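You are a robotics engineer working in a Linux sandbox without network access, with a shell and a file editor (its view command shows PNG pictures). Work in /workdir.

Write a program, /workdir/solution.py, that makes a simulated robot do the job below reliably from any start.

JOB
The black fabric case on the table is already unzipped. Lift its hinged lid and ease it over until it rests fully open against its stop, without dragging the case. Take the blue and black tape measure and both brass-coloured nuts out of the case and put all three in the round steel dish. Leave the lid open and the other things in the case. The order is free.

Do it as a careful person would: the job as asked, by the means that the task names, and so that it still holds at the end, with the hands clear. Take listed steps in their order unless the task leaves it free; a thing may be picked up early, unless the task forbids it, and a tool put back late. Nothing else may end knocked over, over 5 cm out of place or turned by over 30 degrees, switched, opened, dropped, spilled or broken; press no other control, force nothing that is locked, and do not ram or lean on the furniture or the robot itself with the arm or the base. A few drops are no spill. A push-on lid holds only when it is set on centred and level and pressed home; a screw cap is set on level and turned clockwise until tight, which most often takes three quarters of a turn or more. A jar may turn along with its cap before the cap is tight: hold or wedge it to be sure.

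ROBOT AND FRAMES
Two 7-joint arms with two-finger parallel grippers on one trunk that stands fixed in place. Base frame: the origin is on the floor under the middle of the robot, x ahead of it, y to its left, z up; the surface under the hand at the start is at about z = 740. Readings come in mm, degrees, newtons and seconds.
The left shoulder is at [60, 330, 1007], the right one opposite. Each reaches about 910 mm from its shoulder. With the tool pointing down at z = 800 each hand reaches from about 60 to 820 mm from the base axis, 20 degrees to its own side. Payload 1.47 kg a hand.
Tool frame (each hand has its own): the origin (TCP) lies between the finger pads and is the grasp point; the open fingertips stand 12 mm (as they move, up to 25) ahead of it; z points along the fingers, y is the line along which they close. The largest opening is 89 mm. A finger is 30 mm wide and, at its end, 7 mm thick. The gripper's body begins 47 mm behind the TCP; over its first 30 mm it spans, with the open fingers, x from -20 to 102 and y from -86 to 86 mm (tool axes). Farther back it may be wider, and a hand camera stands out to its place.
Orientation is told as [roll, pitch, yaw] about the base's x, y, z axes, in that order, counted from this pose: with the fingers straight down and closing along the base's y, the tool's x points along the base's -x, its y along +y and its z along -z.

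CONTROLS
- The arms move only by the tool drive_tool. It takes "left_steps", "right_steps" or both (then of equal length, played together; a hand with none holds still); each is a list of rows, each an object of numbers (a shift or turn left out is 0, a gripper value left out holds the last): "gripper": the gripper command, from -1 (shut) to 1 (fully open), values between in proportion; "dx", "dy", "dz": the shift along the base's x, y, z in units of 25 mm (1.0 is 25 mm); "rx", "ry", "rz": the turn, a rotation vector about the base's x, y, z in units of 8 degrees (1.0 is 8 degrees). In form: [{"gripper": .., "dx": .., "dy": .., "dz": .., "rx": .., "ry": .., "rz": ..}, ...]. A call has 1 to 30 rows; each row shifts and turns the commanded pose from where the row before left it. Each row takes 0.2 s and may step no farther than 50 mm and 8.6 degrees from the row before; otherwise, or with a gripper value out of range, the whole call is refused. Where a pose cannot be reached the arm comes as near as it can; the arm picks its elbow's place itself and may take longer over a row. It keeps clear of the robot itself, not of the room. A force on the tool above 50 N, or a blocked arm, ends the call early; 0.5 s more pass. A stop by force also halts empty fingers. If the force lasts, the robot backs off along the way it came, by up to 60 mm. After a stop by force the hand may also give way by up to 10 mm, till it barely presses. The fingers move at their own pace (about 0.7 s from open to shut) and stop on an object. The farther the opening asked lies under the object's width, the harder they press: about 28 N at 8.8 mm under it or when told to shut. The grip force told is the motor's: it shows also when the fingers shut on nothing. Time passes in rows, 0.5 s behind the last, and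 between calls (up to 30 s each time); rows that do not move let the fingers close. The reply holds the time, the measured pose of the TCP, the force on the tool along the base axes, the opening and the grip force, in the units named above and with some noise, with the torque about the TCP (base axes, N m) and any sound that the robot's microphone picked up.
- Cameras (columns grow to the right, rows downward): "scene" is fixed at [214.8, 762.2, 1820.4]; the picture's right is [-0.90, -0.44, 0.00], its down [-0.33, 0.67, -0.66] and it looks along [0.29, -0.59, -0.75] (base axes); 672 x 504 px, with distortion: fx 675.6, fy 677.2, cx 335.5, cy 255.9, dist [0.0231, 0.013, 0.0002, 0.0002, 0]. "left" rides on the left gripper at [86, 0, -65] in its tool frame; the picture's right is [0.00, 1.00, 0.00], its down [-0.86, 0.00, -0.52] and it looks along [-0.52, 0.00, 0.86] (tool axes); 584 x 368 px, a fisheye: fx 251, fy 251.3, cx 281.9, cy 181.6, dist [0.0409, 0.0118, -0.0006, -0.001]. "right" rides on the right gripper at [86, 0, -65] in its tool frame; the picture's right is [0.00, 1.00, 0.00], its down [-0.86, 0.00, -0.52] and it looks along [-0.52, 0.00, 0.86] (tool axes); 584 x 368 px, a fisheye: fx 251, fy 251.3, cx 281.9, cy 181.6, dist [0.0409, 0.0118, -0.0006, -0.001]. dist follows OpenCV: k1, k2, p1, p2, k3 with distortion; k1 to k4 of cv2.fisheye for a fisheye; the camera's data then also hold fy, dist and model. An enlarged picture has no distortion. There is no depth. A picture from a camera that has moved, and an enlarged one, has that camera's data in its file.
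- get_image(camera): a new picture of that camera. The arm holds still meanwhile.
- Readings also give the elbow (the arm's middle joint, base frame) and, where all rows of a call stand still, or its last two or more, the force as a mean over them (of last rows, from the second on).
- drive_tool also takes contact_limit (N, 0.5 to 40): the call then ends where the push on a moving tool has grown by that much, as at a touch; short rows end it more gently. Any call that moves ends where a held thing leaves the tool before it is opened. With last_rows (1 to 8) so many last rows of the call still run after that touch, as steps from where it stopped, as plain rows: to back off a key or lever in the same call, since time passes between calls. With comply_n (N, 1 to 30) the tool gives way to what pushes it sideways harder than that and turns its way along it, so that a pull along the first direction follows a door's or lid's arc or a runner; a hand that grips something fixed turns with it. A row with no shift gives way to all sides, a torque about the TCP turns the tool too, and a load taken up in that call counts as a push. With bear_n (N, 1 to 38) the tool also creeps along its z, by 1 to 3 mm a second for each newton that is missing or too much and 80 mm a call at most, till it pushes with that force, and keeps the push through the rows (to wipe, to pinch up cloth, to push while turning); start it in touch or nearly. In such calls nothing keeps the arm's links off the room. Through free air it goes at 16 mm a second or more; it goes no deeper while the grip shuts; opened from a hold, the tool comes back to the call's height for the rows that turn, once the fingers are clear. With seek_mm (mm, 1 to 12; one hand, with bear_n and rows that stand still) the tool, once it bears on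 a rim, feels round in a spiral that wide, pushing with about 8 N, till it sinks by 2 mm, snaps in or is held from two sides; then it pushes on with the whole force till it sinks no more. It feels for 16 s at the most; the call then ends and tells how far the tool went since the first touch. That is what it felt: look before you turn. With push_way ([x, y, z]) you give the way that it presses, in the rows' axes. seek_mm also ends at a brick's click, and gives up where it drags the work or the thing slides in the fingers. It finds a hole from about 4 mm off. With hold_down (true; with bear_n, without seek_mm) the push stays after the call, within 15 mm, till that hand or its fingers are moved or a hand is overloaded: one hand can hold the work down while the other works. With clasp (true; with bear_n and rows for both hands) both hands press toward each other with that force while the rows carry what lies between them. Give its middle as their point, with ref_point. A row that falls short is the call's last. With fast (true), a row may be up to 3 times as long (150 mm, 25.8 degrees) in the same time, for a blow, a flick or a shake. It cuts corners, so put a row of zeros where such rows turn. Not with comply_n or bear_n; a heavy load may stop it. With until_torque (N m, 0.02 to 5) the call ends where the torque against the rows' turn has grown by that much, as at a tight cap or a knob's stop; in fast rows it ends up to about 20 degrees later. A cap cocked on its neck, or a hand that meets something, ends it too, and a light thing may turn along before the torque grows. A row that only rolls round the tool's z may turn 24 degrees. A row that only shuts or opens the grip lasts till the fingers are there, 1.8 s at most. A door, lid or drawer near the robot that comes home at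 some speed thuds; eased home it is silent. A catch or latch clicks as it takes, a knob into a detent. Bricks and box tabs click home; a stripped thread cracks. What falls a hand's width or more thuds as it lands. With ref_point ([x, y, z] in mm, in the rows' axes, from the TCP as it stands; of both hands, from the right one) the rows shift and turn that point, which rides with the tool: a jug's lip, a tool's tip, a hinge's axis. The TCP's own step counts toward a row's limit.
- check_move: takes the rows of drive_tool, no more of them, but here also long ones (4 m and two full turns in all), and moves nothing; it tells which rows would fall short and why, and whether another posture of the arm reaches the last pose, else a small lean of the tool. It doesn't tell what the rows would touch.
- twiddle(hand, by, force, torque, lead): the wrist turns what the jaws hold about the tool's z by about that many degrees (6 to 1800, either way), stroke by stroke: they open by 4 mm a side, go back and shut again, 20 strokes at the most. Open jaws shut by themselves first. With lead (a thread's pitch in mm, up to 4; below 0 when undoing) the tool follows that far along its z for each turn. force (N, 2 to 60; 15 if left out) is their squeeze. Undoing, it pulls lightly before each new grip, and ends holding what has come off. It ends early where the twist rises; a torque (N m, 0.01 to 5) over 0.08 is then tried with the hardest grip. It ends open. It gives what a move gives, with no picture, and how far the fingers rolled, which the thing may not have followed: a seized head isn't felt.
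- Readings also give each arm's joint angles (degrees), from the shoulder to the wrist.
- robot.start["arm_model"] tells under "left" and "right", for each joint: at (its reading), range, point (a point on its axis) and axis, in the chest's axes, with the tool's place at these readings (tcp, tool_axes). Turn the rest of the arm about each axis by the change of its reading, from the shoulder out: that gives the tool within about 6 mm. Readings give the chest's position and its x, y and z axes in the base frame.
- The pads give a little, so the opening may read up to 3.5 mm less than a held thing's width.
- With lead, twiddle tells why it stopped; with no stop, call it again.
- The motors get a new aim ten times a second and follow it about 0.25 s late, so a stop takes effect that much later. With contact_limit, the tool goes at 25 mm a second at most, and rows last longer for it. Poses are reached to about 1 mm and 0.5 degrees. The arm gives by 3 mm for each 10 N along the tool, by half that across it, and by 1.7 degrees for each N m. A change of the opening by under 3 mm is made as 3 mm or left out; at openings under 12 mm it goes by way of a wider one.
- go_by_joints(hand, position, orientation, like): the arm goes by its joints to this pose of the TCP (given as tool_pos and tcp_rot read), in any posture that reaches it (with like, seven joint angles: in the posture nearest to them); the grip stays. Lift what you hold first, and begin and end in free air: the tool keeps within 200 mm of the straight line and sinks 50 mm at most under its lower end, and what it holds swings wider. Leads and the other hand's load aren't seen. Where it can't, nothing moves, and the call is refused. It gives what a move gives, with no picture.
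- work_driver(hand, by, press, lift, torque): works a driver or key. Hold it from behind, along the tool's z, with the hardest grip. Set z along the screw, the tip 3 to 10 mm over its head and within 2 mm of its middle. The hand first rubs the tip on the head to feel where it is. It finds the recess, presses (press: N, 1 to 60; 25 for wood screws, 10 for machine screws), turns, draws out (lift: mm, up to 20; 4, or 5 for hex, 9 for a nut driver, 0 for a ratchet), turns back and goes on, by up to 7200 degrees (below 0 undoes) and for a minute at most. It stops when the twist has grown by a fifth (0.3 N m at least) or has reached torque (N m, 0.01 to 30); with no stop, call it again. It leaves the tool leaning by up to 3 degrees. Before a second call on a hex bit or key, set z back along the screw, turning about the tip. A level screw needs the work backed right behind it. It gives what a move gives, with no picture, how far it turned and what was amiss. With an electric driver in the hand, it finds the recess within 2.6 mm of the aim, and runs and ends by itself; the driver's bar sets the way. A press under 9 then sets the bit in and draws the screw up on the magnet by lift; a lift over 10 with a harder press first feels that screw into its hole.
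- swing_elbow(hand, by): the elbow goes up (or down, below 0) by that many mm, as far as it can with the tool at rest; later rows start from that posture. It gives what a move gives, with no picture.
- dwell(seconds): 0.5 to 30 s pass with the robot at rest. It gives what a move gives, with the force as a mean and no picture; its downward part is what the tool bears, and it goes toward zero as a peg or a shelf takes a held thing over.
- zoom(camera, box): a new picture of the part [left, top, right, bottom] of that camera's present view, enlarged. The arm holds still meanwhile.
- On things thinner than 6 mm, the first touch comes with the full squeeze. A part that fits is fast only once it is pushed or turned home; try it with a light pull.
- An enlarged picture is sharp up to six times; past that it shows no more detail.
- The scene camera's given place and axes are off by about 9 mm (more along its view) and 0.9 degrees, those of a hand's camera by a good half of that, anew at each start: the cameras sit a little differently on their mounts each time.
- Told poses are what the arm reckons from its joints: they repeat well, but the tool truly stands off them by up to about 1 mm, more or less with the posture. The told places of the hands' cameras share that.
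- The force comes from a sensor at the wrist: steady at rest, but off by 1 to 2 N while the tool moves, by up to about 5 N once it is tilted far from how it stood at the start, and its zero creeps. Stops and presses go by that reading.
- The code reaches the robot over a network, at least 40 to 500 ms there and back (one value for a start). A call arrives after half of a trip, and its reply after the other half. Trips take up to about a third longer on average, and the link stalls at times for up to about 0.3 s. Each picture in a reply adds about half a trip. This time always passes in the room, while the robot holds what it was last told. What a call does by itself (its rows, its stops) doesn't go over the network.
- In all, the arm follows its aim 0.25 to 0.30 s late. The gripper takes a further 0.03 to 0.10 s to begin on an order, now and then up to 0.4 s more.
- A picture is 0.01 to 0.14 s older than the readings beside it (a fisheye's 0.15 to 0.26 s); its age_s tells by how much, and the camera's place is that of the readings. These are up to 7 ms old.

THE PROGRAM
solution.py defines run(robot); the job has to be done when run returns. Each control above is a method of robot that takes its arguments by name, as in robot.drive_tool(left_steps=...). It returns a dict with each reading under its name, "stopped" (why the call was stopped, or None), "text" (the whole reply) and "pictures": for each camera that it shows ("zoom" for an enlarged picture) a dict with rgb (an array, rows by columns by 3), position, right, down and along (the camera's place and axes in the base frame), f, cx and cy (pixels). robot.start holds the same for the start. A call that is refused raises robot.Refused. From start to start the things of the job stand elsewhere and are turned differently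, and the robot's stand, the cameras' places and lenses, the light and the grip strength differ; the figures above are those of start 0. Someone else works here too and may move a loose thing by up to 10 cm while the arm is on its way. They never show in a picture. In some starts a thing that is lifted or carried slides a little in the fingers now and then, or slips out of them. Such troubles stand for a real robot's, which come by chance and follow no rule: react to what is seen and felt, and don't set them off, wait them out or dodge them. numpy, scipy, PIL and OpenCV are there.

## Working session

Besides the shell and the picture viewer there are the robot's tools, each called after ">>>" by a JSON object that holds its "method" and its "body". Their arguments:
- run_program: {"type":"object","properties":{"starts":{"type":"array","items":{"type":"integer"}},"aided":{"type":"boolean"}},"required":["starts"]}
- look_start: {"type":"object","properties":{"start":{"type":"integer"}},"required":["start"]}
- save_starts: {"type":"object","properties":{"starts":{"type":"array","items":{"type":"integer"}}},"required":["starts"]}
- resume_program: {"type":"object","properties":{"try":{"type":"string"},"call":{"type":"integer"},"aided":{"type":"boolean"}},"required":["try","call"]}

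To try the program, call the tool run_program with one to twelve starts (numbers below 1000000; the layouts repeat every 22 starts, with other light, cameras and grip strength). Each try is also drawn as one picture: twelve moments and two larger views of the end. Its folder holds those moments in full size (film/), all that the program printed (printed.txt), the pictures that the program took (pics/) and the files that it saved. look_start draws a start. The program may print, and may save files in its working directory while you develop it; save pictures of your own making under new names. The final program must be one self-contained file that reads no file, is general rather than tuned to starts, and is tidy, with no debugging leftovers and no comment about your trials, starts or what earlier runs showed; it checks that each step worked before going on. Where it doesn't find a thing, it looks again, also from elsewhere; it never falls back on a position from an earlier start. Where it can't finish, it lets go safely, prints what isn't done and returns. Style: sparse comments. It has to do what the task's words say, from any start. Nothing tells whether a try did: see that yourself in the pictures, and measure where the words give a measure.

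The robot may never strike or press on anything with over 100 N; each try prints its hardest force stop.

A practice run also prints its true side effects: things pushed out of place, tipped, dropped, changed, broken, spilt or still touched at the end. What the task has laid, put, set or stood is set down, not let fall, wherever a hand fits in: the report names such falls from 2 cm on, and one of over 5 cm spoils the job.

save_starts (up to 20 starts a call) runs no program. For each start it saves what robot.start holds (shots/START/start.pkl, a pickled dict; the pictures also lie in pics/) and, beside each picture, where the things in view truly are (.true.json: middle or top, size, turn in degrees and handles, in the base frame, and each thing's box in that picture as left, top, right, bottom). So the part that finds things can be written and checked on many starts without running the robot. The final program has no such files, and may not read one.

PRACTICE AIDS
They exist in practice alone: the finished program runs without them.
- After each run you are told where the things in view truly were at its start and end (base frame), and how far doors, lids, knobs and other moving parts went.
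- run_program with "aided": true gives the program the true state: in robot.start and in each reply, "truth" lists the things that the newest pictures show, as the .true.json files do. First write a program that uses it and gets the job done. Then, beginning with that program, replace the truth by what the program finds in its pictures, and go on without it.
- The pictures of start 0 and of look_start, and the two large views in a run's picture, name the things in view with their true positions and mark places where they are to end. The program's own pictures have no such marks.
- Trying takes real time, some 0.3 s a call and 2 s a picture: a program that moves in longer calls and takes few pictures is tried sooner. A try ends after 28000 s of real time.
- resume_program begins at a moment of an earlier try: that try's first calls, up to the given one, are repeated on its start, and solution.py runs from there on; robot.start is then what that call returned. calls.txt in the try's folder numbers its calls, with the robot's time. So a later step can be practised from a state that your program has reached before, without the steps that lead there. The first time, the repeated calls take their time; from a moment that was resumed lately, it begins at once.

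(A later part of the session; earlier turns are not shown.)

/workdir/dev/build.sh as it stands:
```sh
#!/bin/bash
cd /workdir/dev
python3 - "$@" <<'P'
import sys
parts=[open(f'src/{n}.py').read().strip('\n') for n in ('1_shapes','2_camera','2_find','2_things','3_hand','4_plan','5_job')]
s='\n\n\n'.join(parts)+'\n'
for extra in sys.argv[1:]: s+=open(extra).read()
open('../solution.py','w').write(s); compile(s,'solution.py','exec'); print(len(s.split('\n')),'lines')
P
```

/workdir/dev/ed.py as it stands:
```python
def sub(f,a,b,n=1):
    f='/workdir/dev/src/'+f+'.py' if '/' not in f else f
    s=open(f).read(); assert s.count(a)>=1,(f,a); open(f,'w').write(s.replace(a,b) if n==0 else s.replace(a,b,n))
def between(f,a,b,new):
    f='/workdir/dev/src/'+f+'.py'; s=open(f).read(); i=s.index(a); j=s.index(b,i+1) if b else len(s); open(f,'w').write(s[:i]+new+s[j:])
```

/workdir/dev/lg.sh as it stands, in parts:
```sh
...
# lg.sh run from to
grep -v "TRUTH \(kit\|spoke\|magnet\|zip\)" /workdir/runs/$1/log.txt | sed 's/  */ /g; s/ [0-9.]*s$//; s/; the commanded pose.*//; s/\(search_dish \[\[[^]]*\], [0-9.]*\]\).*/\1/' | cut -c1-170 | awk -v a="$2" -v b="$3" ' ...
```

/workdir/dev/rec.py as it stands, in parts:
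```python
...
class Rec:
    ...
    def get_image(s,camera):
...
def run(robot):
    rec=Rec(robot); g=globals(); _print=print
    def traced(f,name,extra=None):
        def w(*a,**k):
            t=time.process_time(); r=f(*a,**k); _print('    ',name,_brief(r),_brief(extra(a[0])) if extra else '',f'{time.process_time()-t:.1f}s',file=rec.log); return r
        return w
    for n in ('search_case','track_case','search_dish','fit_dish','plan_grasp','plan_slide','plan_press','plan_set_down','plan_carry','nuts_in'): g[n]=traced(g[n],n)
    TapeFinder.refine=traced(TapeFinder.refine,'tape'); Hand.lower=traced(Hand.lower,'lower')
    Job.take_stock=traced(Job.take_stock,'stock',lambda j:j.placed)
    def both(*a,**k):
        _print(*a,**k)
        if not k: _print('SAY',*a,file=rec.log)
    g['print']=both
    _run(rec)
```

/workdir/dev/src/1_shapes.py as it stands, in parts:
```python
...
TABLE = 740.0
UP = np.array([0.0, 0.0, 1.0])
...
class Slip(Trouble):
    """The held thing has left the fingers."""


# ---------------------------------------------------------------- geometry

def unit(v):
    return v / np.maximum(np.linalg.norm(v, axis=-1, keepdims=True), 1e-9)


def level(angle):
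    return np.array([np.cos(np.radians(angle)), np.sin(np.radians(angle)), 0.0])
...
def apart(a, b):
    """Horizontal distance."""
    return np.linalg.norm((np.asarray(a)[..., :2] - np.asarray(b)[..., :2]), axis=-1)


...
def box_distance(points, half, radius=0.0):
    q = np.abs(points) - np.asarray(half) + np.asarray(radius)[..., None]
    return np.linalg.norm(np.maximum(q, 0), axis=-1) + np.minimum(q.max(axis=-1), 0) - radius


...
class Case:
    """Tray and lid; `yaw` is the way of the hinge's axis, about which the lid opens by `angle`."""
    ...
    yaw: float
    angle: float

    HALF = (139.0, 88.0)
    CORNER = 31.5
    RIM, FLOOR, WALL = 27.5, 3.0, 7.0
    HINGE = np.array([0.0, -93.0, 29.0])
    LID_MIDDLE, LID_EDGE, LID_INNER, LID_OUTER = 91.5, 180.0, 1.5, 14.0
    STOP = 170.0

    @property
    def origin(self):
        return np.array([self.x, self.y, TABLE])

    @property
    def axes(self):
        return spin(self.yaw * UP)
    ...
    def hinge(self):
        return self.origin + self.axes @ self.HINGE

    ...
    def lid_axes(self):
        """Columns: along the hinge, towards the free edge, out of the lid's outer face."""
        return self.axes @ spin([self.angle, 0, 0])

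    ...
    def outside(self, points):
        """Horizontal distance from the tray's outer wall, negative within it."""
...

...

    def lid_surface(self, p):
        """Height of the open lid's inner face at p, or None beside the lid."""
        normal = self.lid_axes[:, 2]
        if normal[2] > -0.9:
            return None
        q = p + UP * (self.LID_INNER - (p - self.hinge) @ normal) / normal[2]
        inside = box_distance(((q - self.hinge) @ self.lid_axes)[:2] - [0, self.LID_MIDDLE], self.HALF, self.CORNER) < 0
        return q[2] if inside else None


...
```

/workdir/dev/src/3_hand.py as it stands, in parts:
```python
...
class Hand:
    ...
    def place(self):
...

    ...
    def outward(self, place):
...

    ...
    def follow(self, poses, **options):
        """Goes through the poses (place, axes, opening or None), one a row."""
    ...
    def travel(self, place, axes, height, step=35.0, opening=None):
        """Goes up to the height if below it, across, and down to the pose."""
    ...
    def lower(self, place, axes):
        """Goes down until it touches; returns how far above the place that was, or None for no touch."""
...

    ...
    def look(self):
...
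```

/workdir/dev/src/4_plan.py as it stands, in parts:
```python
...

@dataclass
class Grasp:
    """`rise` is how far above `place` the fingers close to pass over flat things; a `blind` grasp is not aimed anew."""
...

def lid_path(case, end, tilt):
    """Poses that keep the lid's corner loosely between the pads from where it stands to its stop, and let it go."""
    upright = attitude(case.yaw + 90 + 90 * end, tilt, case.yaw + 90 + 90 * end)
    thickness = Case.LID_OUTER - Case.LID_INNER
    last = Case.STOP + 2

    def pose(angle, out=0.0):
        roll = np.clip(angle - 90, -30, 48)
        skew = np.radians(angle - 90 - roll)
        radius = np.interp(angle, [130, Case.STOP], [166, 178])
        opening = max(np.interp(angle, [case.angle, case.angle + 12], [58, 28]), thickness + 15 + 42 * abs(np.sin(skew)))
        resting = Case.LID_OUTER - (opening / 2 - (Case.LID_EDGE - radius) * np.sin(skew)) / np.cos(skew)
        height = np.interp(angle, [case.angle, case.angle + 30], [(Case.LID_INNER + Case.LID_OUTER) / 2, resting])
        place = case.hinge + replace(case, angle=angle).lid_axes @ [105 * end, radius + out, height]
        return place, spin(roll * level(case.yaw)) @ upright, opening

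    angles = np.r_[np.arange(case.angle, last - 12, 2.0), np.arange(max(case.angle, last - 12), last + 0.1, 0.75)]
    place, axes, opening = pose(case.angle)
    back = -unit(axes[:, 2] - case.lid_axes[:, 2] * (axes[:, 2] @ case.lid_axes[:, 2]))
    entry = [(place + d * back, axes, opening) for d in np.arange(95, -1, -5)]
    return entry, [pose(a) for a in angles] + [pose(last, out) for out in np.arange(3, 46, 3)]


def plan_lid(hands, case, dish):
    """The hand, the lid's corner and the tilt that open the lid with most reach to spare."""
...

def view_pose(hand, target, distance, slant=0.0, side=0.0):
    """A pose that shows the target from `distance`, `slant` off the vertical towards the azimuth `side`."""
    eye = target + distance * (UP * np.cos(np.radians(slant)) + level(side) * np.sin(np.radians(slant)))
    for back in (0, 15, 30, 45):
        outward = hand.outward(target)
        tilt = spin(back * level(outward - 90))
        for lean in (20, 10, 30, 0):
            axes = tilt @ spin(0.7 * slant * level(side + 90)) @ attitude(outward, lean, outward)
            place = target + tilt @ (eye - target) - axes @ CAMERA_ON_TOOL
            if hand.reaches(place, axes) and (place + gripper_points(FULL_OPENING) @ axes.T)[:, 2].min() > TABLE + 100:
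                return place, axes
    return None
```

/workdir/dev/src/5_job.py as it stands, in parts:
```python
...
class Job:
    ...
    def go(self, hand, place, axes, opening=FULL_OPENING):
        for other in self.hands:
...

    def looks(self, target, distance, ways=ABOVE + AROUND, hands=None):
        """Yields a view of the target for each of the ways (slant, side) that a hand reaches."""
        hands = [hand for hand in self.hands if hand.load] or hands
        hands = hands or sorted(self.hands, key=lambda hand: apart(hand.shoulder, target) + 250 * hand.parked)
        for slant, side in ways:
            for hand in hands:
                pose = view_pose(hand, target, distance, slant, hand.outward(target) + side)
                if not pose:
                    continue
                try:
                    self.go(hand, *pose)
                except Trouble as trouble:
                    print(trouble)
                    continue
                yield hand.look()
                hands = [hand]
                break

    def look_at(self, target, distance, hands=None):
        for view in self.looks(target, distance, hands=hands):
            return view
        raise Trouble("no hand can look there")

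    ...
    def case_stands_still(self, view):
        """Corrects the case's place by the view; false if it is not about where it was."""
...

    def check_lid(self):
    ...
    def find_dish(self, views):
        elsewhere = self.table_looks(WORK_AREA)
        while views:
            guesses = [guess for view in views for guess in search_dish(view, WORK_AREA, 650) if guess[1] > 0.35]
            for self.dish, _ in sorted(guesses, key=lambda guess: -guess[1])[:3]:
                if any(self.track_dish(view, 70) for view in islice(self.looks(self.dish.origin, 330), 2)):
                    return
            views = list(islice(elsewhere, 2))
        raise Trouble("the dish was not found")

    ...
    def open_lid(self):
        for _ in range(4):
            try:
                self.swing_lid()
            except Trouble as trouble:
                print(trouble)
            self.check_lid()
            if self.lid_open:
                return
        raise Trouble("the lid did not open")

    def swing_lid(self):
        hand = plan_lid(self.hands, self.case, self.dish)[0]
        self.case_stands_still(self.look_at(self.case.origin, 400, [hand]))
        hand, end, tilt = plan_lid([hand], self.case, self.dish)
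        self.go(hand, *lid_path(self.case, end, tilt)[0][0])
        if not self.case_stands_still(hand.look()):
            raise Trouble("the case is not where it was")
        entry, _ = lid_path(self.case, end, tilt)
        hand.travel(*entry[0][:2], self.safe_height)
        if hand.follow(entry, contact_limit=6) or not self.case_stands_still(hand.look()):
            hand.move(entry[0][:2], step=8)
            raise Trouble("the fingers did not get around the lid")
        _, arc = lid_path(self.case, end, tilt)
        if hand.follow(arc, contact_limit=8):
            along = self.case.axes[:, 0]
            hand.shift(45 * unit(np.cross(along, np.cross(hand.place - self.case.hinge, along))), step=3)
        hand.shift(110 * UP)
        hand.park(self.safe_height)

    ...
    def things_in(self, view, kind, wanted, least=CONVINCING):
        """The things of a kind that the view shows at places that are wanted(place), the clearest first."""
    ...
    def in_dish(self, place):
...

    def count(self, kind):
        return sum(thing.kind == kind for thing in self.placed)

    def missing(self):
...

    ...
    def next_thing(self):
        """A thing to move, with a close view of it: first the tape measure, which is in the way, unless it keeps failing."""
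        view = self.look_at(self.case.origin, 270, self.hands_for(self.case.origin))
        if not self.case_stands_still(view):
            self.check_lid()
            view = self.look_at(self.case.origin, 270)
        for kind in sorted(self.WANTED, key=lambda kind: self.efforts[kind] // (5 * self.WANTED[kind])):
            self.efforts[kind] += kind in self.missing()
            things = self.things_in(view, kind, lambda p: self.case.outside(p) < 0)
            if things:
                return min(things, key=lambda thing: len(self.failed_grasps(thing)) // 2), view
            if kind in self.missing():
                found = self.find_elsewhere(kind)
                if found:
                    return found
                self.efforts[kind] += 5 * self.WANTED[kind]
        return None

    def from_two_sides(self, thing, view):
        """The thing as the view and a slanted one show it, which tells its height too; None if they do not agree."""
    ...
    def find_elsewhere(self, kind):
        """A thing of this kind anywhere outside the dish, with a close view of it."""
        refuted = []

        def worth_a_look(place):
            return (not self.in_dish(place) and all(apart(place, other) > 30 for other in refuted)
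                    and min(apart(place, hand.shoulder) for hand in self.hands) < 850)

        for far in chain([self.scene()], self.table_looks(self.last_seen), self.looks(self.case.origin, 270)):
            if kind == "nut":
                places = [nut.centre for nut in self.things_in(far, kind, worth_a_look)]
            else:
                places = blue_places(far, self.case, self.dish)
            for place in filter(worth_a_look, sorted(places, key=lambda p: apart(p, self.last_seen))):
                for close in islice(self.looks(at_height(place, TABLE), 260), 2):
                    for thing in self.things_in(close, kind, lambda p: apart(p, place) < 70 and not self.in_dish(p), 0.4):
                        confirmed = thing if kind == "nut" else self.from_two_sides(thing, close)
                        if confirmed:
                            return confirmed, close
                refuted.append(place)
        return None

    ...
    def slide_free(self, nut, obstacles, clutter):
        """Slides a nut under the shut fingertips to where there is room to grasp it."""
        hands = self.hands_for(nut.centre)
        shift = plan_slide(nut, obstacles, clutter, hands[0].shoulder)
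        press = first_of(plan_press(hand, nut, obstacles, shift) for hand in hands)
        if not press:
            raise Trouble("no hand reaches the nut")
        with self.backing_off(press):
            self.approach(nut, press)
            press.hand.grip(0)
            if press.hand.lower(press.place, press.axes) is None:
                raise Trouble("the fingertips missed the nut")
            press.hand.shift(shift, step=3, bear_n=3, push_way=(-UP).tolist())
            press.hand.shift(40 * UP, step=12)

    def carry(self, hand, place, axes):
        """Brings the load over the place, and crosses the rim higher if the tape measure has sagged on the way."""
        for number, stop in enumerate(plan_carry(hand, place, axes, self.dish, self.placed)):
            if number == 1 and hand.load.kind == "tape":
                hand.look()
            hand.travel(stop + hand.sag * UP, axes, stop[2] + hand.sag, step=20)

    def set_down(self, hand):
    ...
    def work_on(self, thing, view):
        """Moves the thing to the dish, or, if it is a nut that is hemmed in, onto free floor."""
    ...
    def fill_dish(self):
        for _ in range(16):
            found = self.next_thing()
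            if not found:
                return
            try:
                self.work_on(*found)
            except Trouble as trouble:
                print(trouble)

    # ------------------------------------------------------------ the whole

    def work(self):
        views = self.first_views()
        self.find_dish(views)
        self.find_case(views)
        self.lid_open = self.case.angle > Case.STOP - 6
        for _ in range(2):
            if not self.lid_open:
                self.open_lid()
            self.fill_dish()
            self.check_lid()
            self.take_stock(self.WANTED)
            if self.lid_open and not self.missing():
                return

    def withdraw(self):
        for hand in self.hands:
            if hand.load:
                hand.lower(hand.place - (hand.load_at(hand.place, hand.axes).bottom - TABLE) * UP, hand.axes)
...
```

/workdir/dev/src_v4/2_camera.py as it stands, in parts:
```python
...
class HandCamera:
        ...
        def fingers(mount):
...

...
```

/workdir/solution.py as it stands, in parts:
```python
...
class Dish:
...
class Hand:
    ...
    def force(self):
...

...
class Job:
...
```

```bash
cd /workdir/dev; python3 - <<'P'
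from ed import *
f='src/1_shapes.py'
sub(f,'''    """The held thing has left the fingers."""
''','''    """The held thing has left the fingers."""


@contextmanager
def noting_trouble():
    try:
        yield
    except Trouble as trouble:
        print(trouble)
''')
between(f,'    def lid_surface(self, p):','@dataclass\nclass Dish','''    def lid_surface(self, p, margin=0.0):
        """Height of the open lid's inner face at p, or None more than `margin` beside the lid."""
        normal = self.lid_axes[:, 2]
        if normal[2] > -0.9:
            return None
        q = p + UP * (self.LID_INNER - (p - self.hinge) @ normal) / normal[2]
        beside = box_distance(((q - self.hinge) @ self.lid_axes)[:2] - [0, self.LID_MIDDLE], self.HALF, self.CORNER)
        return q[2] if beside < margin else None


''')
f='src/4_plan.py'
sub(f,'def view_pose(hand, target, distance, slant=0.0, side=0.0):','def view_pose(hand, target, distance, slant, side, lowest):')
sub(f,'.min() > TABLE + 100:','.min() > lowest:')
f='src/5_job.py'
between(f,'        for slant, side in ways:','    def look_at(','''        distance, lowest = (distance, TABLE + 100) if self.lid_open else (max(distance, 330), TABLE + 190)
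        for slant, side in ways:
            for hand in hands:
                pose = view_pose(hand, target, distance, slant, hand.outward(target) + side, lowest)
                if not pose:
                    continue
                try:
                    self.go(hand, *pose)
                except Trouble as trouble:
                    print(trouble)
                    continue
                yield hand.look()
                hands = [hand]
                break

''')
sub(f,'''            try:
                self.swing_lid()
            except Trouble as trouble:
                print(trouble)
''','''            with noting_trouble():
                self.swing_lid()
''')
sub(f,'''        _, arc = lid_path(self.case, end, tilt)
        if hand.follow(arc, contact_limit=8):
''','''        self.guide_lid(hand, lid_path(self.case, end, tilt)[1])

    def tip_lid_back(self):
        hand, end, tilt = plan_lid(self.hands, replace(self.case, angle=Case.AJAR), self.dish)
        self.case_stands_still(self.look_at(self.case.hinge, 380, [hand]))
        entry, arc = lid_path(replace(self.case, angle=Case.AJAR), end, tilt)
        self.go(hand, *arc[-1])
        self.lid_open = False
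        self.guide_lid(hand, (entry + arc)[::-1])
        self.check_lid()

    def guide_lid(self, hand, poses):
        if hand.follow(poses, contact_limit=8):
''')
sub('src/1_shapes.py','    STOP = 170.0','    AJAR, STOP = 42.0, 170.0')
sub(f,'''    def count(self, kind):''','''    def sheltered(self, place):
        """Whether the lid keeps the fingers from a place."""
        if self.case.outside(place) < 0:
            return not self.lid_open
        return place[2] < TABLE + 12 and bool(self.case.lid_surface(place, 14))

    def count(self, kind):''')
sub(f,'lambda p: self.case.outside(p) < 0)','lambda p: self.case.outside(p) < 0 and self.lid_open)')
sub(f,'''            return (not self.in_dish(place) and all(apart(place, other) > 30 for other in refuted)
''','''            return (not self.in_dish(place) and all(apart(place, other) > 30 for other in refuted)
''')
sub(f,'''                    for thing in self.things_in(close, kind, lambda p: apart(p, place) < 70 and not self.in_dish(p), 0.4):
                        confirmed = thing if kind == "nut" else self.from_two_sides(thing, close)
                        if confirmed:
''','''                    for thing in self.things_in(close, kind, lambda p: apart(p, place) < 70 and not self.in_dish(p), 0.4):
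                        confirmed = thing if kind == "nut" else self.from_two_sides(thing, close)
                        if confirmed and not self.sheltered(confirmed.centre):
''')
sub(f,'''            if press.hand.lower(press.place, press.axes) is None:
''','''            touch = press.hand.lower(press.place, press.axes)
            if touch is None or touch > 11:
''')
sub(f,'''            hand.travel(stop + hand.sag * UP, axes, stop[2] + hand.sag, step=20)
''','''            height = stop[2] + hand.sag if number or self.lid_open else self.safe_height
            hand.travel(stop + hand.sag * UP, axes, height, step=20)
''')
sub(f,'''            try:
                self.work_on(*found)
            except Trouble as trouble:
                print(trouble)
''','''            with noting_trouble():
                self.work_on(*found)
''')
sub(f,'''        for _ in range(2):
            if not self.lid_open:''','''        for last_round in (False, True):
            if not self.lid_open:''')
sub(f,'''            if self.lid_open and not self.missing():
                return
''','''            if self.lid_open and not self.missing():
                return
            if self.lid_open and self.missing() == ["nut"] and not last_round:
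                with noting_trouble():
                    self.search_under_lid()
''')
sub(f,'''    # ------------------------------------------------------------ the whole
''','''    def search_under_lid(self):
        self.last_seen = self.case.hinge
        self.tip_lid_back()
        self.fill_dish()

    # ------------------------------------------------------------ the whole
''')
sub(f,'''        try:
            stage()
        except Trouble as trouble:
            print(trouble)
''','''        with noting_trouble():
            stage()
''')
P
sed -n '/def lid_surface/,/^class Dish/p' src/1_shapes.py | tail -6; sed -n '/def looks/,/def look_at/p' src/5_job.py | tail -5; ./build.sh rec.py resume90.py
```

```text
        inside = box_distance(((q - self.hinge) @ self.lid_axes)[:2] - [0, self.LID_MIDDLE], self.HALF, self.CORNER) < 0
        return q[2] if inside else None


@dataclass
class Dish:
                yield hand.look()
                hands = [hand]
                break

    def look_at(self, target, distance, hands=None):
1739 linesTraceback (most recent call last):
  File "<stdin>", line 14, in <module>
  File "/workdir/dev/ed.py", line 5, in between
    f='/workdir/dev/src/'+f+'.py'; s=open(f).read(); i=s.index(a); j=s.index(b,i+1) if b else len(s); open(f,'w').write(s[:i]+new+s[j:])
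                                     ~~~~^^^
FileNotFoundError: [Errno 2] No such file or directory: '/workdir/dev/src/src/1_shapes.py.py'
```

```bash
cd /workdir/dev; cat ed.py; grep -c "noting_trouble" src/1_shapes.py; grep -n "least=CONVINCING\|sag" src/*.py | head
```

```text
def sub(f,a,b,n=1):
    f='/workdir/dev/src/'+f+'.py' if '/' not in f else f
    s=open(f).read(); assert s.count(a)>=1,(f,a); open(f,'w').write(s.replace(a,b) if n==0 else s.replace(a,b,n))
def between(f,a,b,new):
    f='/workdir/dev/src/'+f+'.py'; s=open(f).read(); i=s.index(a); j=s.index(b,i+1) if b else len(s); open(f,'w').write(s[:i]+new+s[j:])
1
src/2_things.py:136:def sag_of(view, load, place, axes):
src/3_hand.py:15:        self.sag = 0.0
src/3_hand.py:157:        self.taken_at, self.sag = (self.place, self.axes), 0.0
src/3_hand.py:173:                self.sag = sag_of(view, self.load, self.place, self.axes)
src/5_job.py:163:    def things_in(self, view, kind, wanted, least=CONVINCING):
src/5_job.py:345:        """Brings the load over the place, and crosses the rim higher if the tape measure has sagged on the way."""
src/5_job.py:349:            hand.travel(stop + hand.sag * UP, axes, stop[2] + hand.sag, step=20)
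src/5_job.py:361:                if touch is not None and touch < hand.load.half[2] + hand.sag + 2.5 + 3 * attempt:
```

```bash
cd /workdir/dev; sed -i "s|    f='/workdir/dev/src/'+f+'.py'; s=open(f).read(); i=|    f=f if '/' in f else '/workdir/dev/src/'+f+'.py'; s=open(f).read(); i=|" ed.py; python3 - <<'P'
from ed import *
f='src/1_shapes.py'
between(f,'    def lid_surface(self, p):','@dataclass\nclass Dish','''    def lid_surface(self, p, margin=0.0):
        """Height of the open lid's inner face at p, or None more than `margin` beside the lid."""
        normal = self.lid_axes[:, 2]
        if normal[2] > -0.9:
            return None
        q = p + UP * (self.LID_INNER - (p - self.hinge) @ normal) / normal[2]
        beside = box_distance(((q - self.hinge) @ self.lid_axes)[:2] - [0, self.LID_MIDDLE], self.HALF, self.CORNER)
        return q[2] if beside < margin else None


''')
f='src/4_plan.py'
sub(f,'def view_pose(hand, target, distance, slant=0.0, side=0.0):','def view_pose(hand, target, distance, slant, side, lowest):')
sub(f,'.min() > TABLE + 100:','.min() > lowest:')
f='src/5_job.py'
sub(f,'''        for slant, side in ways:
''','''        distance, lowest = (distance, TABLE + 100) if self.lid_open else (max(distance, 330), TABLE + 190)
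        for slant, side in ways:
''')
sub(f,'hand.outward(target) + side)','hand.outward(target) + side, lowest)')
sub(f,'''            try:
                self.swing_lid()
            except Trouble as trouble:
                print(trouble)
''','''            with noting_trouble():
                self.swing_lid()
''')
sub(f,'''        _, arc = lid_path(self.case, end, tilt)
        if hand.follow(arc, contact_limit=8):
''','''        self.guide_lid(hand, lid_path(self.case, end, tilt)[1])

    def tip_lid_back(self):
        hand, end, tilt = plan_lid(self.hands, replace(self.case, angle=Case.AJAR), self.dish)
        self.case_stands_still(self.look_at(self.case.hinge, 380, [hand]))
        entry, arc = lid_path(replace(self.case, angle=Case.AJAR), end, tilt)
        self.go(hand, *arc[-1])
        self.lid_open = False
        self.guide_lid(hand, (entry + arc)[::-1])
        self.check_lid()

    def guide_lid(self, hand, poses):
        if hand.follow(poses, contact_limit=8):
''')
sub('src/1_shapes.py','    STOP = 170.0','    AJAR, STOP = 42.0, 170.0')
sub(f,'''    def count(self, kind):''','''    def sheltered(self, place):
        """Whether the lid keeps the fingers from a place."""
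        if self.case.outside(place) < 0:
            return not self.lid_open
        return place[2] < TABLE + 12 and bool(self.case.lid_surface(place, 14))

    def count(self, kind):''')
sub(f,'lambda p: self.case.outside(p) < 0)','lambda p: self.case.outside(p) < 0 and self.lid_open)')
sub(f,'''                        if confirmed:
''','''                        if confirmed and not self.sheltered(confirmed.centre):
''')
sub(f,'''            if press.hand.lower(press.place, press.axes) is None:
''','''            touch = press.hand.lower(press.place, press.axes)
            if touch is None or touch > 11:
''')
sub(f,'''            hand.travel(stop + hand.sag * UP, axes, stop[2] + hand.sag, step=20)
''','''            height = stop[2] + hand.sag if number or self.lid_open else self.safe_height
            hand.travel(stop + hand.sag * UP, axes, height, step=20)
''')
sub(f,'''            try:
                self.work_on(*found)
            except Trouble as trouble:
                print(trouble)
''','''            with noting_trouble():
                self.work_on(*found)
''')
sub(f,'''        for _ in range(2):
            if not self.lid_open:''','''        for last_round in (False, True):
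            if not self.lid_open:''')
sub(f,'''            if self.lid_open and not self.missing():
                return
''','''            if self.lid_open and not self.missing():
                return
            if self.lid_open and self.missing() == ["nut"] and not last_round:
                with noting_trouble():
                    self.search_under_lid()
''')
sub(f,'''    # ------------------------------------------------------------ the whole
''','''    def search_under_lid(self):
        self.last_seen = self.case.hinge
        self.tip_lid_back()
        self.fill_dish()

    # ------------------------------------------------------------ the whole
''')
sub(f,'''        try:
            stage()
        except Trouble as trouble:
            print(trouble)
''','''        with noting_trouble():
            stage()
''')
P
./build.sh rec.py resume90.py
```

```text
1761 lines
```

>>> {"method": "resume_program", "body": {"try": "023_start90", "call": 149, "aided": true}}

```text
start 90: the program ran to its end; ended at 680 s after 232 calls; force stops 0; side effects: dish was pushed out of place; picture: runs/025_start90/film.png
truly, at the start (base frame, mm): case lid middle [776.0, 98.0, 845.0], turned to 49.6 degrees (shut 0.0, open 170.0); tape measure middle [785.0, 139.0, 776.0], turned 10.0 degrees; parts dish middle [463.0, -33.0, 761.0], turned -92.0 degrees; axle nut middle [755.0, 176.0, 748.0], turned -90.0 degrees; axle nut middle [761.0, 100.0, 748.0], turned -70.0 degrees
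truly, at the end (base frame, mm): case lid middle [798.0, -8.0, 774.0], turned to 170.0 degrees (shut 0.0, open 170.0); tape measure middle [505.0, -51.0, 787.0], turned -24.0 degrees; parts dish middle [519.0, -45.0, 761.0], turned 40.0 degrees; axle nut middle [539.0, -14.0, 759.0], turned 169.0 degrees; axle nut middle [555.0, -48.0, 759.0], turned 6.0 degrees; plus key middle [616.0, 346.0, 785.0], slid to -0.0 (shut 0.0, open 2.0); power key middle [603.0, 344.0, 771.0], slid to -0.0 (shut 0.0, open 2.0); minus key middle [590.0, 342.0, 757.0], slid to -0.0 (shut 0.0, open 2.0); display lead middle [623.0, 439.0, 752.0]; handlebar display middle [633.0, 319.0, 767.0], turned -90.0 degrees
truly, parts that move: case lid turns from 0 (shut) to 170 (open) degrees: 49.6 at the start, 49.6 to 170 on the way, 170 at the end; right clamp screw turns from 0 (shut) to 360 (open) degrees: -0 at the start, -0 to -0 on the way, -0 at the end; zip slider slides from 0 (shut) to 197 (open) mm: 197 at the start, 197 to 197 on the way, 197 at the end; right clamp band turns from 0 (shut) to 15 (open) degrees: 0 at the start, 0 to 0 on the way, -0 at the end; plus key slides from 0 (shut) to 2 (open) mm: -0 at the start, -0 to -0 on the way, -0 at the end; power key slides from 0 (shut) to 2 (open) mm: -0 at the start, -0 to -0 on the way, -0 at the end; minus key slides from 0 (shut) to 2 (open) mm: -0 at the start, -0 to -0 on the way, -0 at the end; cut-off lever turns from 0 (shut) to 26 (open) degrees: -0 at the start, -0 to -0 on the way, -0 at the end
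Done: the lid is open and all three things are in the dish.
```

```bash
cd /workdir/dev; grep "TRUTH \(axle\|zip\)\|SAY\|guide_lid\|swing_lid\]\|tip_lid_back\]\|plan_slide\|plan_press\|plan_grasp\|lower\|track_case" ../runs/025_start90/log.txt | sed 's/  */ /g; s/ q\[[^]]*\]//; s/ [0-9.]*s$//' | cut -c1-150 | tail -n +8 | head -42
```

```text
[search_under_lid-tip_lid_back] t494.1 right [730.9, -188.2, 815.4] [-57.6, 28.4, 155.5] F[0.2, -0.3, 1.2] w50.8
[tip_lid_back-guide_lid] t501.0 right [719.0, -133.3, 832.4] [-57.5, 28.4, 155.6] F[0.3, -0.5, 0.8] w45.1
[tip_lid_back-guide_lid] t508.4 right [692.6, -11.7, 930.7] [-19.2, 43.2, 178.9] F[-0.1, -0.1, 1.0] w29.0
[tip_lid_back-guide_lid] t515.9 right [660.3, 139.4, 888.8] [39.1, 37.6, -141.5] F[-0.7, -0.3, 1.1] w53.2
[tip_lid_back-guide_lid] t520.9 right [581.8, 174.0, 929.4] [39.1, 37.6, -141.5] F[-0.4, -0.6, 1.0] w58.1
[tip_lid_back-guide_lid] t523.0 right [581.3, 174.5, 1039.5] [39.0, 37.6, -141.5] F[-0.5, -0.2, 1.3] w58.1
[tip_lid_back-guide_lid] t527.8 right [329.3, -469.3, 1059.4] [-0.1, 0.0, 152.9] F[0.3, 0.5, 0.2] w88.9
 TRUTH zip case [774.0, 172.0, 754.0] -82.0 0 [740.0, 768.0]
 track_case Fit([772.2, 175.1, 7.9, 56.9] s0.64)
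 track_case Fit([773.2, 174.4, 7.5, 57.6] s0.88)
 plan_grasp Grasp([663.9, 19.1, 765.5] swing[0.0, -0.0, 0.0] head-87 o44 c2.4 r0.0)
 lower -2.24
 TRUTH axle nut [555.0, -48.0, 808.0] 6.0 0 [803.0, 814.0]
 lower 0.30
 TRUTH axle nut [555.0, -48.0, 759.0] 6.0 0 [754.0, 765.0]
 track_case Fit([773.2, 174.3, 7.5, 57.7] s0.87)
 track_case Fit([773.0, 175.1, 8.0, 58.6] s0.76)
[open_lid-swing_lid] t618.2 right [599.9, 172.6, 972.3] [39.1, 37.6, -145.6] F[-0.3, -0.4, 1.0] w58.1
 track_case Fit([773.6, 168.5, 7.6, 57.7] s0.84)
[open_lid-swing_lid] t620.9 right [599.6, 170.9, 970.7] [39.4, 38.0, -145.8] F[-0.5, -0.4, 0.8] w58.1
[open_lid-swing_lid] t625.7 right [671.7, 144.4, 912.0] [39.0, 37.6, -146.0] F[-0.7, -0.2, 1.0] w58.1
 track_case Fit([773.0, 173.1, 7.4, 58.9] s0.75)
[swing_lid-guide_lid] t634.6 right [690.5, -6.5, 917.8] [-35.5, 39.3, 163.2] F[0.1, -0.2, 1.0] w28.0
[swing_lid-guide_lid] t641.9 right [702.5, -100.4, 822.1] [-57.4, 28.4, 150.8] F[0.4, -0.1, 0.7] w45.8
[swing_lid-guide_lid] t647.3 right [709.5, -149.4, 814.9] [-57.4, 28.4, 150.8] F[0.4, -0.3, 1.0] w52.1
[swing_lid-guide_lid] t649.3 right [709.4, -148.8, 924.8] [-57.4, 28.4, 150.8] F[0.6, -0.2, 1.0] w52.1
[swing_lid-guide_lid] t650.7 right [709.2, -149.0, 999.6] [-57.3, 28.4, 150.8] F[0.0, 0.0, 1.1] w52.1
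[swing_lid-guide_lid] t654.7 right [329.4, -470.3, 1059.6] [-0.2, 0.4, 152.5] F[0.5, -0.1, 0.0] w88.9
 track_case Fit([773.4, 173.6, 7.9, 169.9] s0.82)
 track_case Fit([773.1, 175.0, 7.7, 169.6] s0.71)
 track_case Fit([773.4, 173.8, 7.9, 169.8] s0.80)
SAY Done: the lid is open and all three things are in the dish.
```

```bash
cd /workdir/dev; awk '$2>=488 && $2<=496' ../runs/025_start90/calls.txt; cat > exp_lid.py <<'P'

def _run(robot):
    job=Job(robot); job.case=Case(768,138,12,170); job.dish=Dish(520,-45); job.lid_open=True
    for h in job.hands: h.parked=True
    hand,end,tilt=plan_lid(job.hands,replace(job.case,angle=42),job.dish)
    entry,arc=lid_path(replace(job.case,angle=42),end,tilt); path=(entry+arc)[::-1]
    job.go(hand,*path[0])
    for i in range(0,len(path),8):
        hand.follow(path[i:i+8],contact_limit=8)
        t=robot._r.get_image(camera='scene')['truth']; c=[x for x in t if x['name']=='zip case']; l=[x for x in t if x['name']=='case lid']
        q=(hand.place-job.case.hinge)@job.case.axes
        print(i,'tool',round(np.degrees(np.arctan2(q[2],q[1]))),round(np.hypot(q[1],q[2])),'F',hand.force.tolist(),'lid',l and l[0]['now'],l and l[0]['pivot'])
P
cat > /tmp/mk.py <<'P'
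s=open('/workdir/solution.py').read()
s=s.replace("    _run(rec)\n","    globals()['_run'](rec)\n")
open('/workdir/solution.py','w').write(s)
P
./build.sh rec.py resume90.py exp_lid.py
```

```text
295 489.6 s drive_tool
296 490.7 s drive_tool
297 491.0 s get_image
298 494.1 s drive_tool
1773 lines
```

>>> {"method": "resume_program", "body": {"try": "023_start90", "call": 149, "aided": true}}

```text
start 90: the program ran to its end; ended at 304 s after 33 calls; force stops 0; side effects: dish was pushed out of place; picture: runs/026_start90/film.png
truly, at the start (base frame, mm): case lid middle [776.0, 98.0, 845.0], turned to 49.6 degrees (shut 0.0, open 170.0); tape measure middle [785.0, 139.0, 776.0], turned 10.0 degrees; parts dish middle [463.0, -33.0, 761.0], turned -92.0 degrees; axle nut middle [755.0, 176.0, 748.0], turned -90.0 degrees; axle nut middle [761.0, 100.0, 748.0], turned -70.0 degrees
truly, at the end (base frame, mm): case lid middle [784.0, 88.0, 860.0], turned to 80.6 degrees (shut 0.0, open 170.0); tape measure middle [505.0, -51.0, 787.0], turned -24.0 degrees; parts dish middle [519.0, -45.0, 761.0], turned 40.0 degrees; axle nut middle [539.0, -14.0, 759.0], turned 169.0 degrees; axle nut middle [664.0, 19.0, 745.0], turned -87.0 degrees; kit hex key middle [694.0, 165.0, 745.0], turned -75.0 degrees; zip case middle [774.0, 173.0, 754.0], turned -83.0 degrees; right clamp screw middle [793.0, 273.0, 750.0], turned to 0.0 degrees (shut 0.0, open 360.0); handlebar display middle [633.0, 319.0, 767.0], turned -90.0 degrees; hose clamp middle [798.0, 292.0, 750.0], turned -87.0 degrees; axle plate middle [801.0, 283.0, 742.0], turned -90.0 degrees; spoke key middle [838.0, 141.0, 747.0], turned -95.0 degrees; magnet disc middle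 [850.0, 217.0, 745.0], turned -92.0 degrees; torque arm middle [802.0, 300.0, 742.0], turned -90.0 degrees; right clamp band middle [818.0, 296.0, 750.0], turned to 0.0 degrees (shut 0.0, open 15.0); left clamp screw middle [763.0, 335.0, 750.0], turned to 0.0 degrees (shut 0.0, open 360.0)
truly, parts that move: case lid turns from 0 (shut) to 170 (open) degrees: 49.6 at the start, 49.6 to 170 on the way, 80.6 at the end; right clamp screw turns from 0 (shut) to 360 (open) degrees: -0 at the start, -0 to -0 on the way, 0 at the end; zip slider slides from 0 (shut) to 197 (open) mm: 197 at the start, 197 to 197 on the way, 197 at the end; right clamp band turns from 0 (shut) to 15 (open) degrees: 0 at the start, 0 to 0 on the way, 0 at the end; cut-off lever turns from 0 (shut) to 26 (open) degrees: -0 at the start, -0 to -0 on the way, -0 at the end; plus key slides from 0 (shut) to 2 (open) mm: -0 at the start, -0 to -0 on the way, -0 at the end; left clamp screw turns from 0 (shut) to 360 (open) degrees: 0 at the start, 0 to 0 on the way, 0 at the end
0 tool 168 203 F [0.7, -0.3, 0.6] lid 170.0 [787.0, 49.0, 769.0]
8 tool 167 180 F [0.6, -0.3, 0.7] lid 170.0 [787.0, 49.0, 769.0]
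16 tool 162 176 F [0.8, -0.6, 0.5] lid 168.1 [787.0, 52.0, 769.0]
24 tool 158 175 F [0.7, -0.5, 0.6] lid 163.0 [788.0, 57.0, 769.0]
32 tool 144 170 F [0.7, -0.8, 1.0] lid 149.8 [788.0, 71.0, 769.0]
40 tool 128 166 F [0.8, -0.9, 0.4] lid 137.5 [788.0, 79.0, 769.0]
48 tool 112 166 F [-0.1, -1.1, 1.0] lid 124.4 [786.0, 82.0, 769.0]
56 tool 96 166 F [0.2, -0.4, 1.2] lid 110.5 [785.0, 84.0, 769.0]
64 tool 84 166 F [-0.1, -0.1, 1.2] lid 97.8 [785.0, 84.0, 769.0]
72 tool 72 167 F [-0.4, -0.1, 1.0] lid 84.6 [785.0, 84.0, 769.0]
80 tool 70 167 F [-0.9, 0.1, 1.0] lid 83.3 [785.0, 84.0, 769.0]
88 tool 67 165 F [-0.2, -0.3, 0.4] lid 83.3 [785.0, 84.0, 769.0]
96 tool 65 165 F [0.0, -0.1, 0.9] lid 82.5 [785.0, 84.0, 769.0]
104 tool 63 169 F [-0.7, -1.4, 1.3] lid 80.6 [785.0, 84.0, 769.0]
```

```bash
cd /workdir/dev; python3 - <<'P'
from ed import *
f='src/4_plan.py'
sub(f,'def lid_path(case, end, tilt):','def lid_path(case, end, tilt, hold=166):')
sub(f,'[130, Case.STOP], [166, 178])','[130, Case.STOP], [hold, 178])')
s=open('exp_lid.py').read().replace("lid_path(replace(job.case,angle=42),end,tilt)","lid_path(replace(job.case,angle=42),end,tilt,190)")
open('exp_lid.py','w').write(s)
P
./build.sh rec.py resume90.py exp_lid.py
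```

```text
1773 lines
```

>>> {"method": "resume_program", "body": {"try": "023_start90", "call": 149, "aided": true}}

```text
start 90: the program ran to its end; ended at 305 s after 33 calls; force stops 0; side effects: dish was pushed out of place; picture: runs/027_start90/film.png
truly, at the start (base frame, mm): case lid middle [776.0, 98.0, 845.0], turned to 49.6 degrees (shut 0.0, open 170.0); tape measure middle [785.0, 139.0, 776.0], turned 10.0 degrees; parts dish middle [463.0, -33.0, 761.0], turned -92.0 degrees; axle nut middle [755.0, 176.0, 748.0], turned -90.0 degrees; axle nut middle [761.0, 100.0, 748.0], turned -70.0 degrees
truly, at the end (base frame, mm): case lid middle [784.0, 76.0, 859.0], turned to 73.2 degrees (shut 0.0, open 170.0); tape measure middle [505.0, -51.0, 787.0], turned -24.0 degrees; parts dish middle [519.0, -45.0, 761.0], turned 40.0 degrees; axle nut middle [539.0, -14.0, 759.0], turned 169.0 degrees; axle nut middle [664.0, 19.0, 745.0], turned -87.0 degrees; zip case middle [770.0, 149.0, 754.0], turned -79.0 degrees; kit hex key middle [691.0, 135.0, 745.0], turned -72.0 degrees; right clamp screw middle [792.0, 270.0, 750.0], turned to -0.0 degrees (shut 0.0, open 360.0); hose clamp middle [799.0, 289.0, 750.0], turned -90.0 degrees; handlebar display middle [633.0, 319.0, 767.0], turned -90.0 degrees; magnet disc middle [843.0, 197.0, 745.0], turned -88.0 degrees; axle plate middle [801.0, 283.0, 742.0], turned -90.0 degrees; spoke key middle [836.0, 121.0, 747.0], turned -92.0 degrees; zip slider middle [856.0, 264.0, 765.0], slid to 197.0 (shut 0.0, open 197.0); right clamp band middle [819.0, 292.0, 750.0], turned to 0.0 degrees (shut 0.0, open 15.0); torque arm middle [802.0, 300.0, 742.0], turned -90.0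 degrees
truly, parts that move: case lid turns from 0 (shut) to 170 (open) degrees: 49.6 at the start, 49.6 to 170 on the way, 73.2 at the end; right clamp screw turns from 0 (shut) to 360 (open) degrees: -0 at the start, -0 to -0 on the way, -0 at the end; zip slider slides from 0 (shut) to 197 (open) mm: 197 at the start, 197 to 197 on the way, 197 at the end; right clamp band turns from 0 (shut) to 15 (open) degrees: 0 at the start, 0 to 0 on the way, 0 at the end; cut-off lever turns from 0 (shut) to 26 (open) degrees: -0 at the start, -0 to -0 on the way, -0 at the end
0 tool 168 202 F [0.5, -0.4, 0.7] lid 170.0 [787.0, 49.0, 769.0]
8 tool 167 180 F [0.5, -0.1, 0.9] lid 170.0 [787.0, 49.0, 769.0]
16 tool 162 179 F [0.6, -0.6, 0.4] lid 167.7 [787.0, 50.0, 769.0]
24 tool 157 181 F [0.4, -0.8, 0.7] lid 162.0 [788.0, 54.0, 769.0]
32 tool 143 186 F [0.6, -0.4, 0.6] lid 146.6 [788.0, 58.0, 769.0]
40 tool 128 190 F [0.9, -0.4, 0.5] lid 131.6 [788.0, 59.0, 769.0]
48 tool 112 190 F [0.5, -0.3, 1.0] lid 116.1 [787.0, 60.0, 769.0]
56 tool 96 191 F [0.2, -0.4, 1.3] lid 101.1 [786.0, 61.0, 769.0]
64 tool 81 189 F [-0.1, -6.0, 1.9] lid 86.7 [786.0, 61.0, 769.0]
72 tool 80 188 F [0.1, -0.2, 0.9] lid 81.3 [786.0, 60.0, 769.0]
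80 tool 74 188 F [-1.4, -1.6, 1.2] lid 78.4 [786.0, 60.0, 769.0]
88 tool 73 185 F [-1.8, 0.3, -0.6] lid 77.4 [786.0, 60.0, 769.0]
96 tool 68 187 F [-0.7, -2.0, 1.2] lid 76.3 [786.0, 60.0, 769.0]
104 tool 65 190 F [-1.1, 0.2, 0.6] lid 73.2 [786.0, 60.0, 769.0]
```

```bash
cd /workdir/dev; python3 - <<'P'
from ed import *
f='src/5_job.py'
sub(f,'''    def tip_lid_back(self):
''','''    def tip_lid_back(self):
        """The fingers draw outwards as they lift, or they would push the light case along."""
''')
sub(f,'lid_path(replace(self.case, angle=Case.AJAR), end, tilt)','lid_path(replace(self.case, angle=Case.AJAR), end, tilt, hold=190)')
sub(f,'(max(distance, 330), TABLE + 190)','(max(distance, 380), TABLE + 215)')
sub(f,'self.looks(self.dish.origin, 330)','self.looks(self.dish.origin, 380)')
sub('src/4_plan.py','''    """Poses that keep the lid's corner loosely between the pads from where it stands to its stop, and let it go."""''',
'''    """Poses that go around the lid's corner, and poses that guide it loosely to its stop, `hold` from the hinge."""''')
P
./build.sh rec.py resume90.py
```

```text
1762 lines
```

>>> {"method": "resume_program", "body": {"try": "023_start90", "call": 149, "aided": true}}

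```text
start 90: the program ran to its end; ended at 701 s after 234 calls; force stops 0; side effects: dish was pushed out of place; picture: runs/028_start90/film.png
truly, at the start (base frame, mm): case lid middle [776.0, 98.0, 845.0], turned to 49.6 degrees (shut 0.0, open 170.0); tape measure middle [785.0, 139.0, 776.0], turned 10.0 degrees; parts dish middle [463.0, -33.0, 761.0], turned -92.0 degrees; axle nut middle [755.0, 176.0, 748.0], turned -90.0 degrees; axle nut middle [761.0, 100.0, 748.0], turned -70.0 degrees
truly, at the end (base frame, mm): case lid middle [804.0, -30.0, 774.0], turned to 170.0 degrees (shut 0.0, open 170.0); tape measure middle [505.0, -52.0, 787.0], turned -25.0 degrees; parts dish middle [519.0, -45.0, 761.0], turned 40.0 degrees; axle nut middle [539.0, -14.0, 759.0], turned 169.0 degrees; axle nut middle [563.0, -48.0, 759.0], turned -160.0 degrees; plus key middle [616.0, 346.0, 785.0], slid to -0.0 (shut 0.0, open 2.0); power key middle [603.0, 344.0, 771.0], slid to -0.0 (shut 0.0, open 2.0); minus key middle [590.0, 342.0, 757.0], slid to -0.0 (shut 0.0, open 2.0); display lead middle [623.0, 439.0, 752.0]; handlebar display middle [633.0, 319.0, 767.0], turned -90.0 degrees
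truly, parts that move: case lid turns from 0 (shut) to 170 (open) degrees: 49.6 at the start, 49.6 to 170 on the way, 170 at the end; right clamp screw turns from 0 (shut) to 360 (open) degrees: -0 at the start, -0 to -0 on the way, -0 at the end; zip slider slides from 0 (shut) to 197 (open) mm: 197 at the start, 197 to 197 on the way, 197 at the end; right clamp band turns from 0 (shut) to 15 (open) degrees: 0 at the start, 0 to 0 on the way, 0 at the end; plus key slides from 0 (shut) to 2 (open) mm: -0 at the start, -0 to -0 on the way, -0 at the end; power key slides from 0 (shut) to 2 (open) mm: -0 at the start, -0 to -0 on the way, -0 at the end; minus key slides from 0 (shut) to 2 (open) mm: -0 at the start, -0 to -0 on the way, -0 at the end; cut-off lever turns from 0 (shut) to 26 (open) degrees: -0 at the start, -0 to -0 on the way, -0 at the end
Done: the lid is open and all three things are in the dish.
```

```bash
cd /workdir/dev; sed -i "s/'plan_carry','nuts_in')/'plan_carry','nuts_in','sag_of')/" rec.py; ./build.sh rec.py; rm -rf src_v5; cp -r src src_v5
```

```text
1751 lines
```

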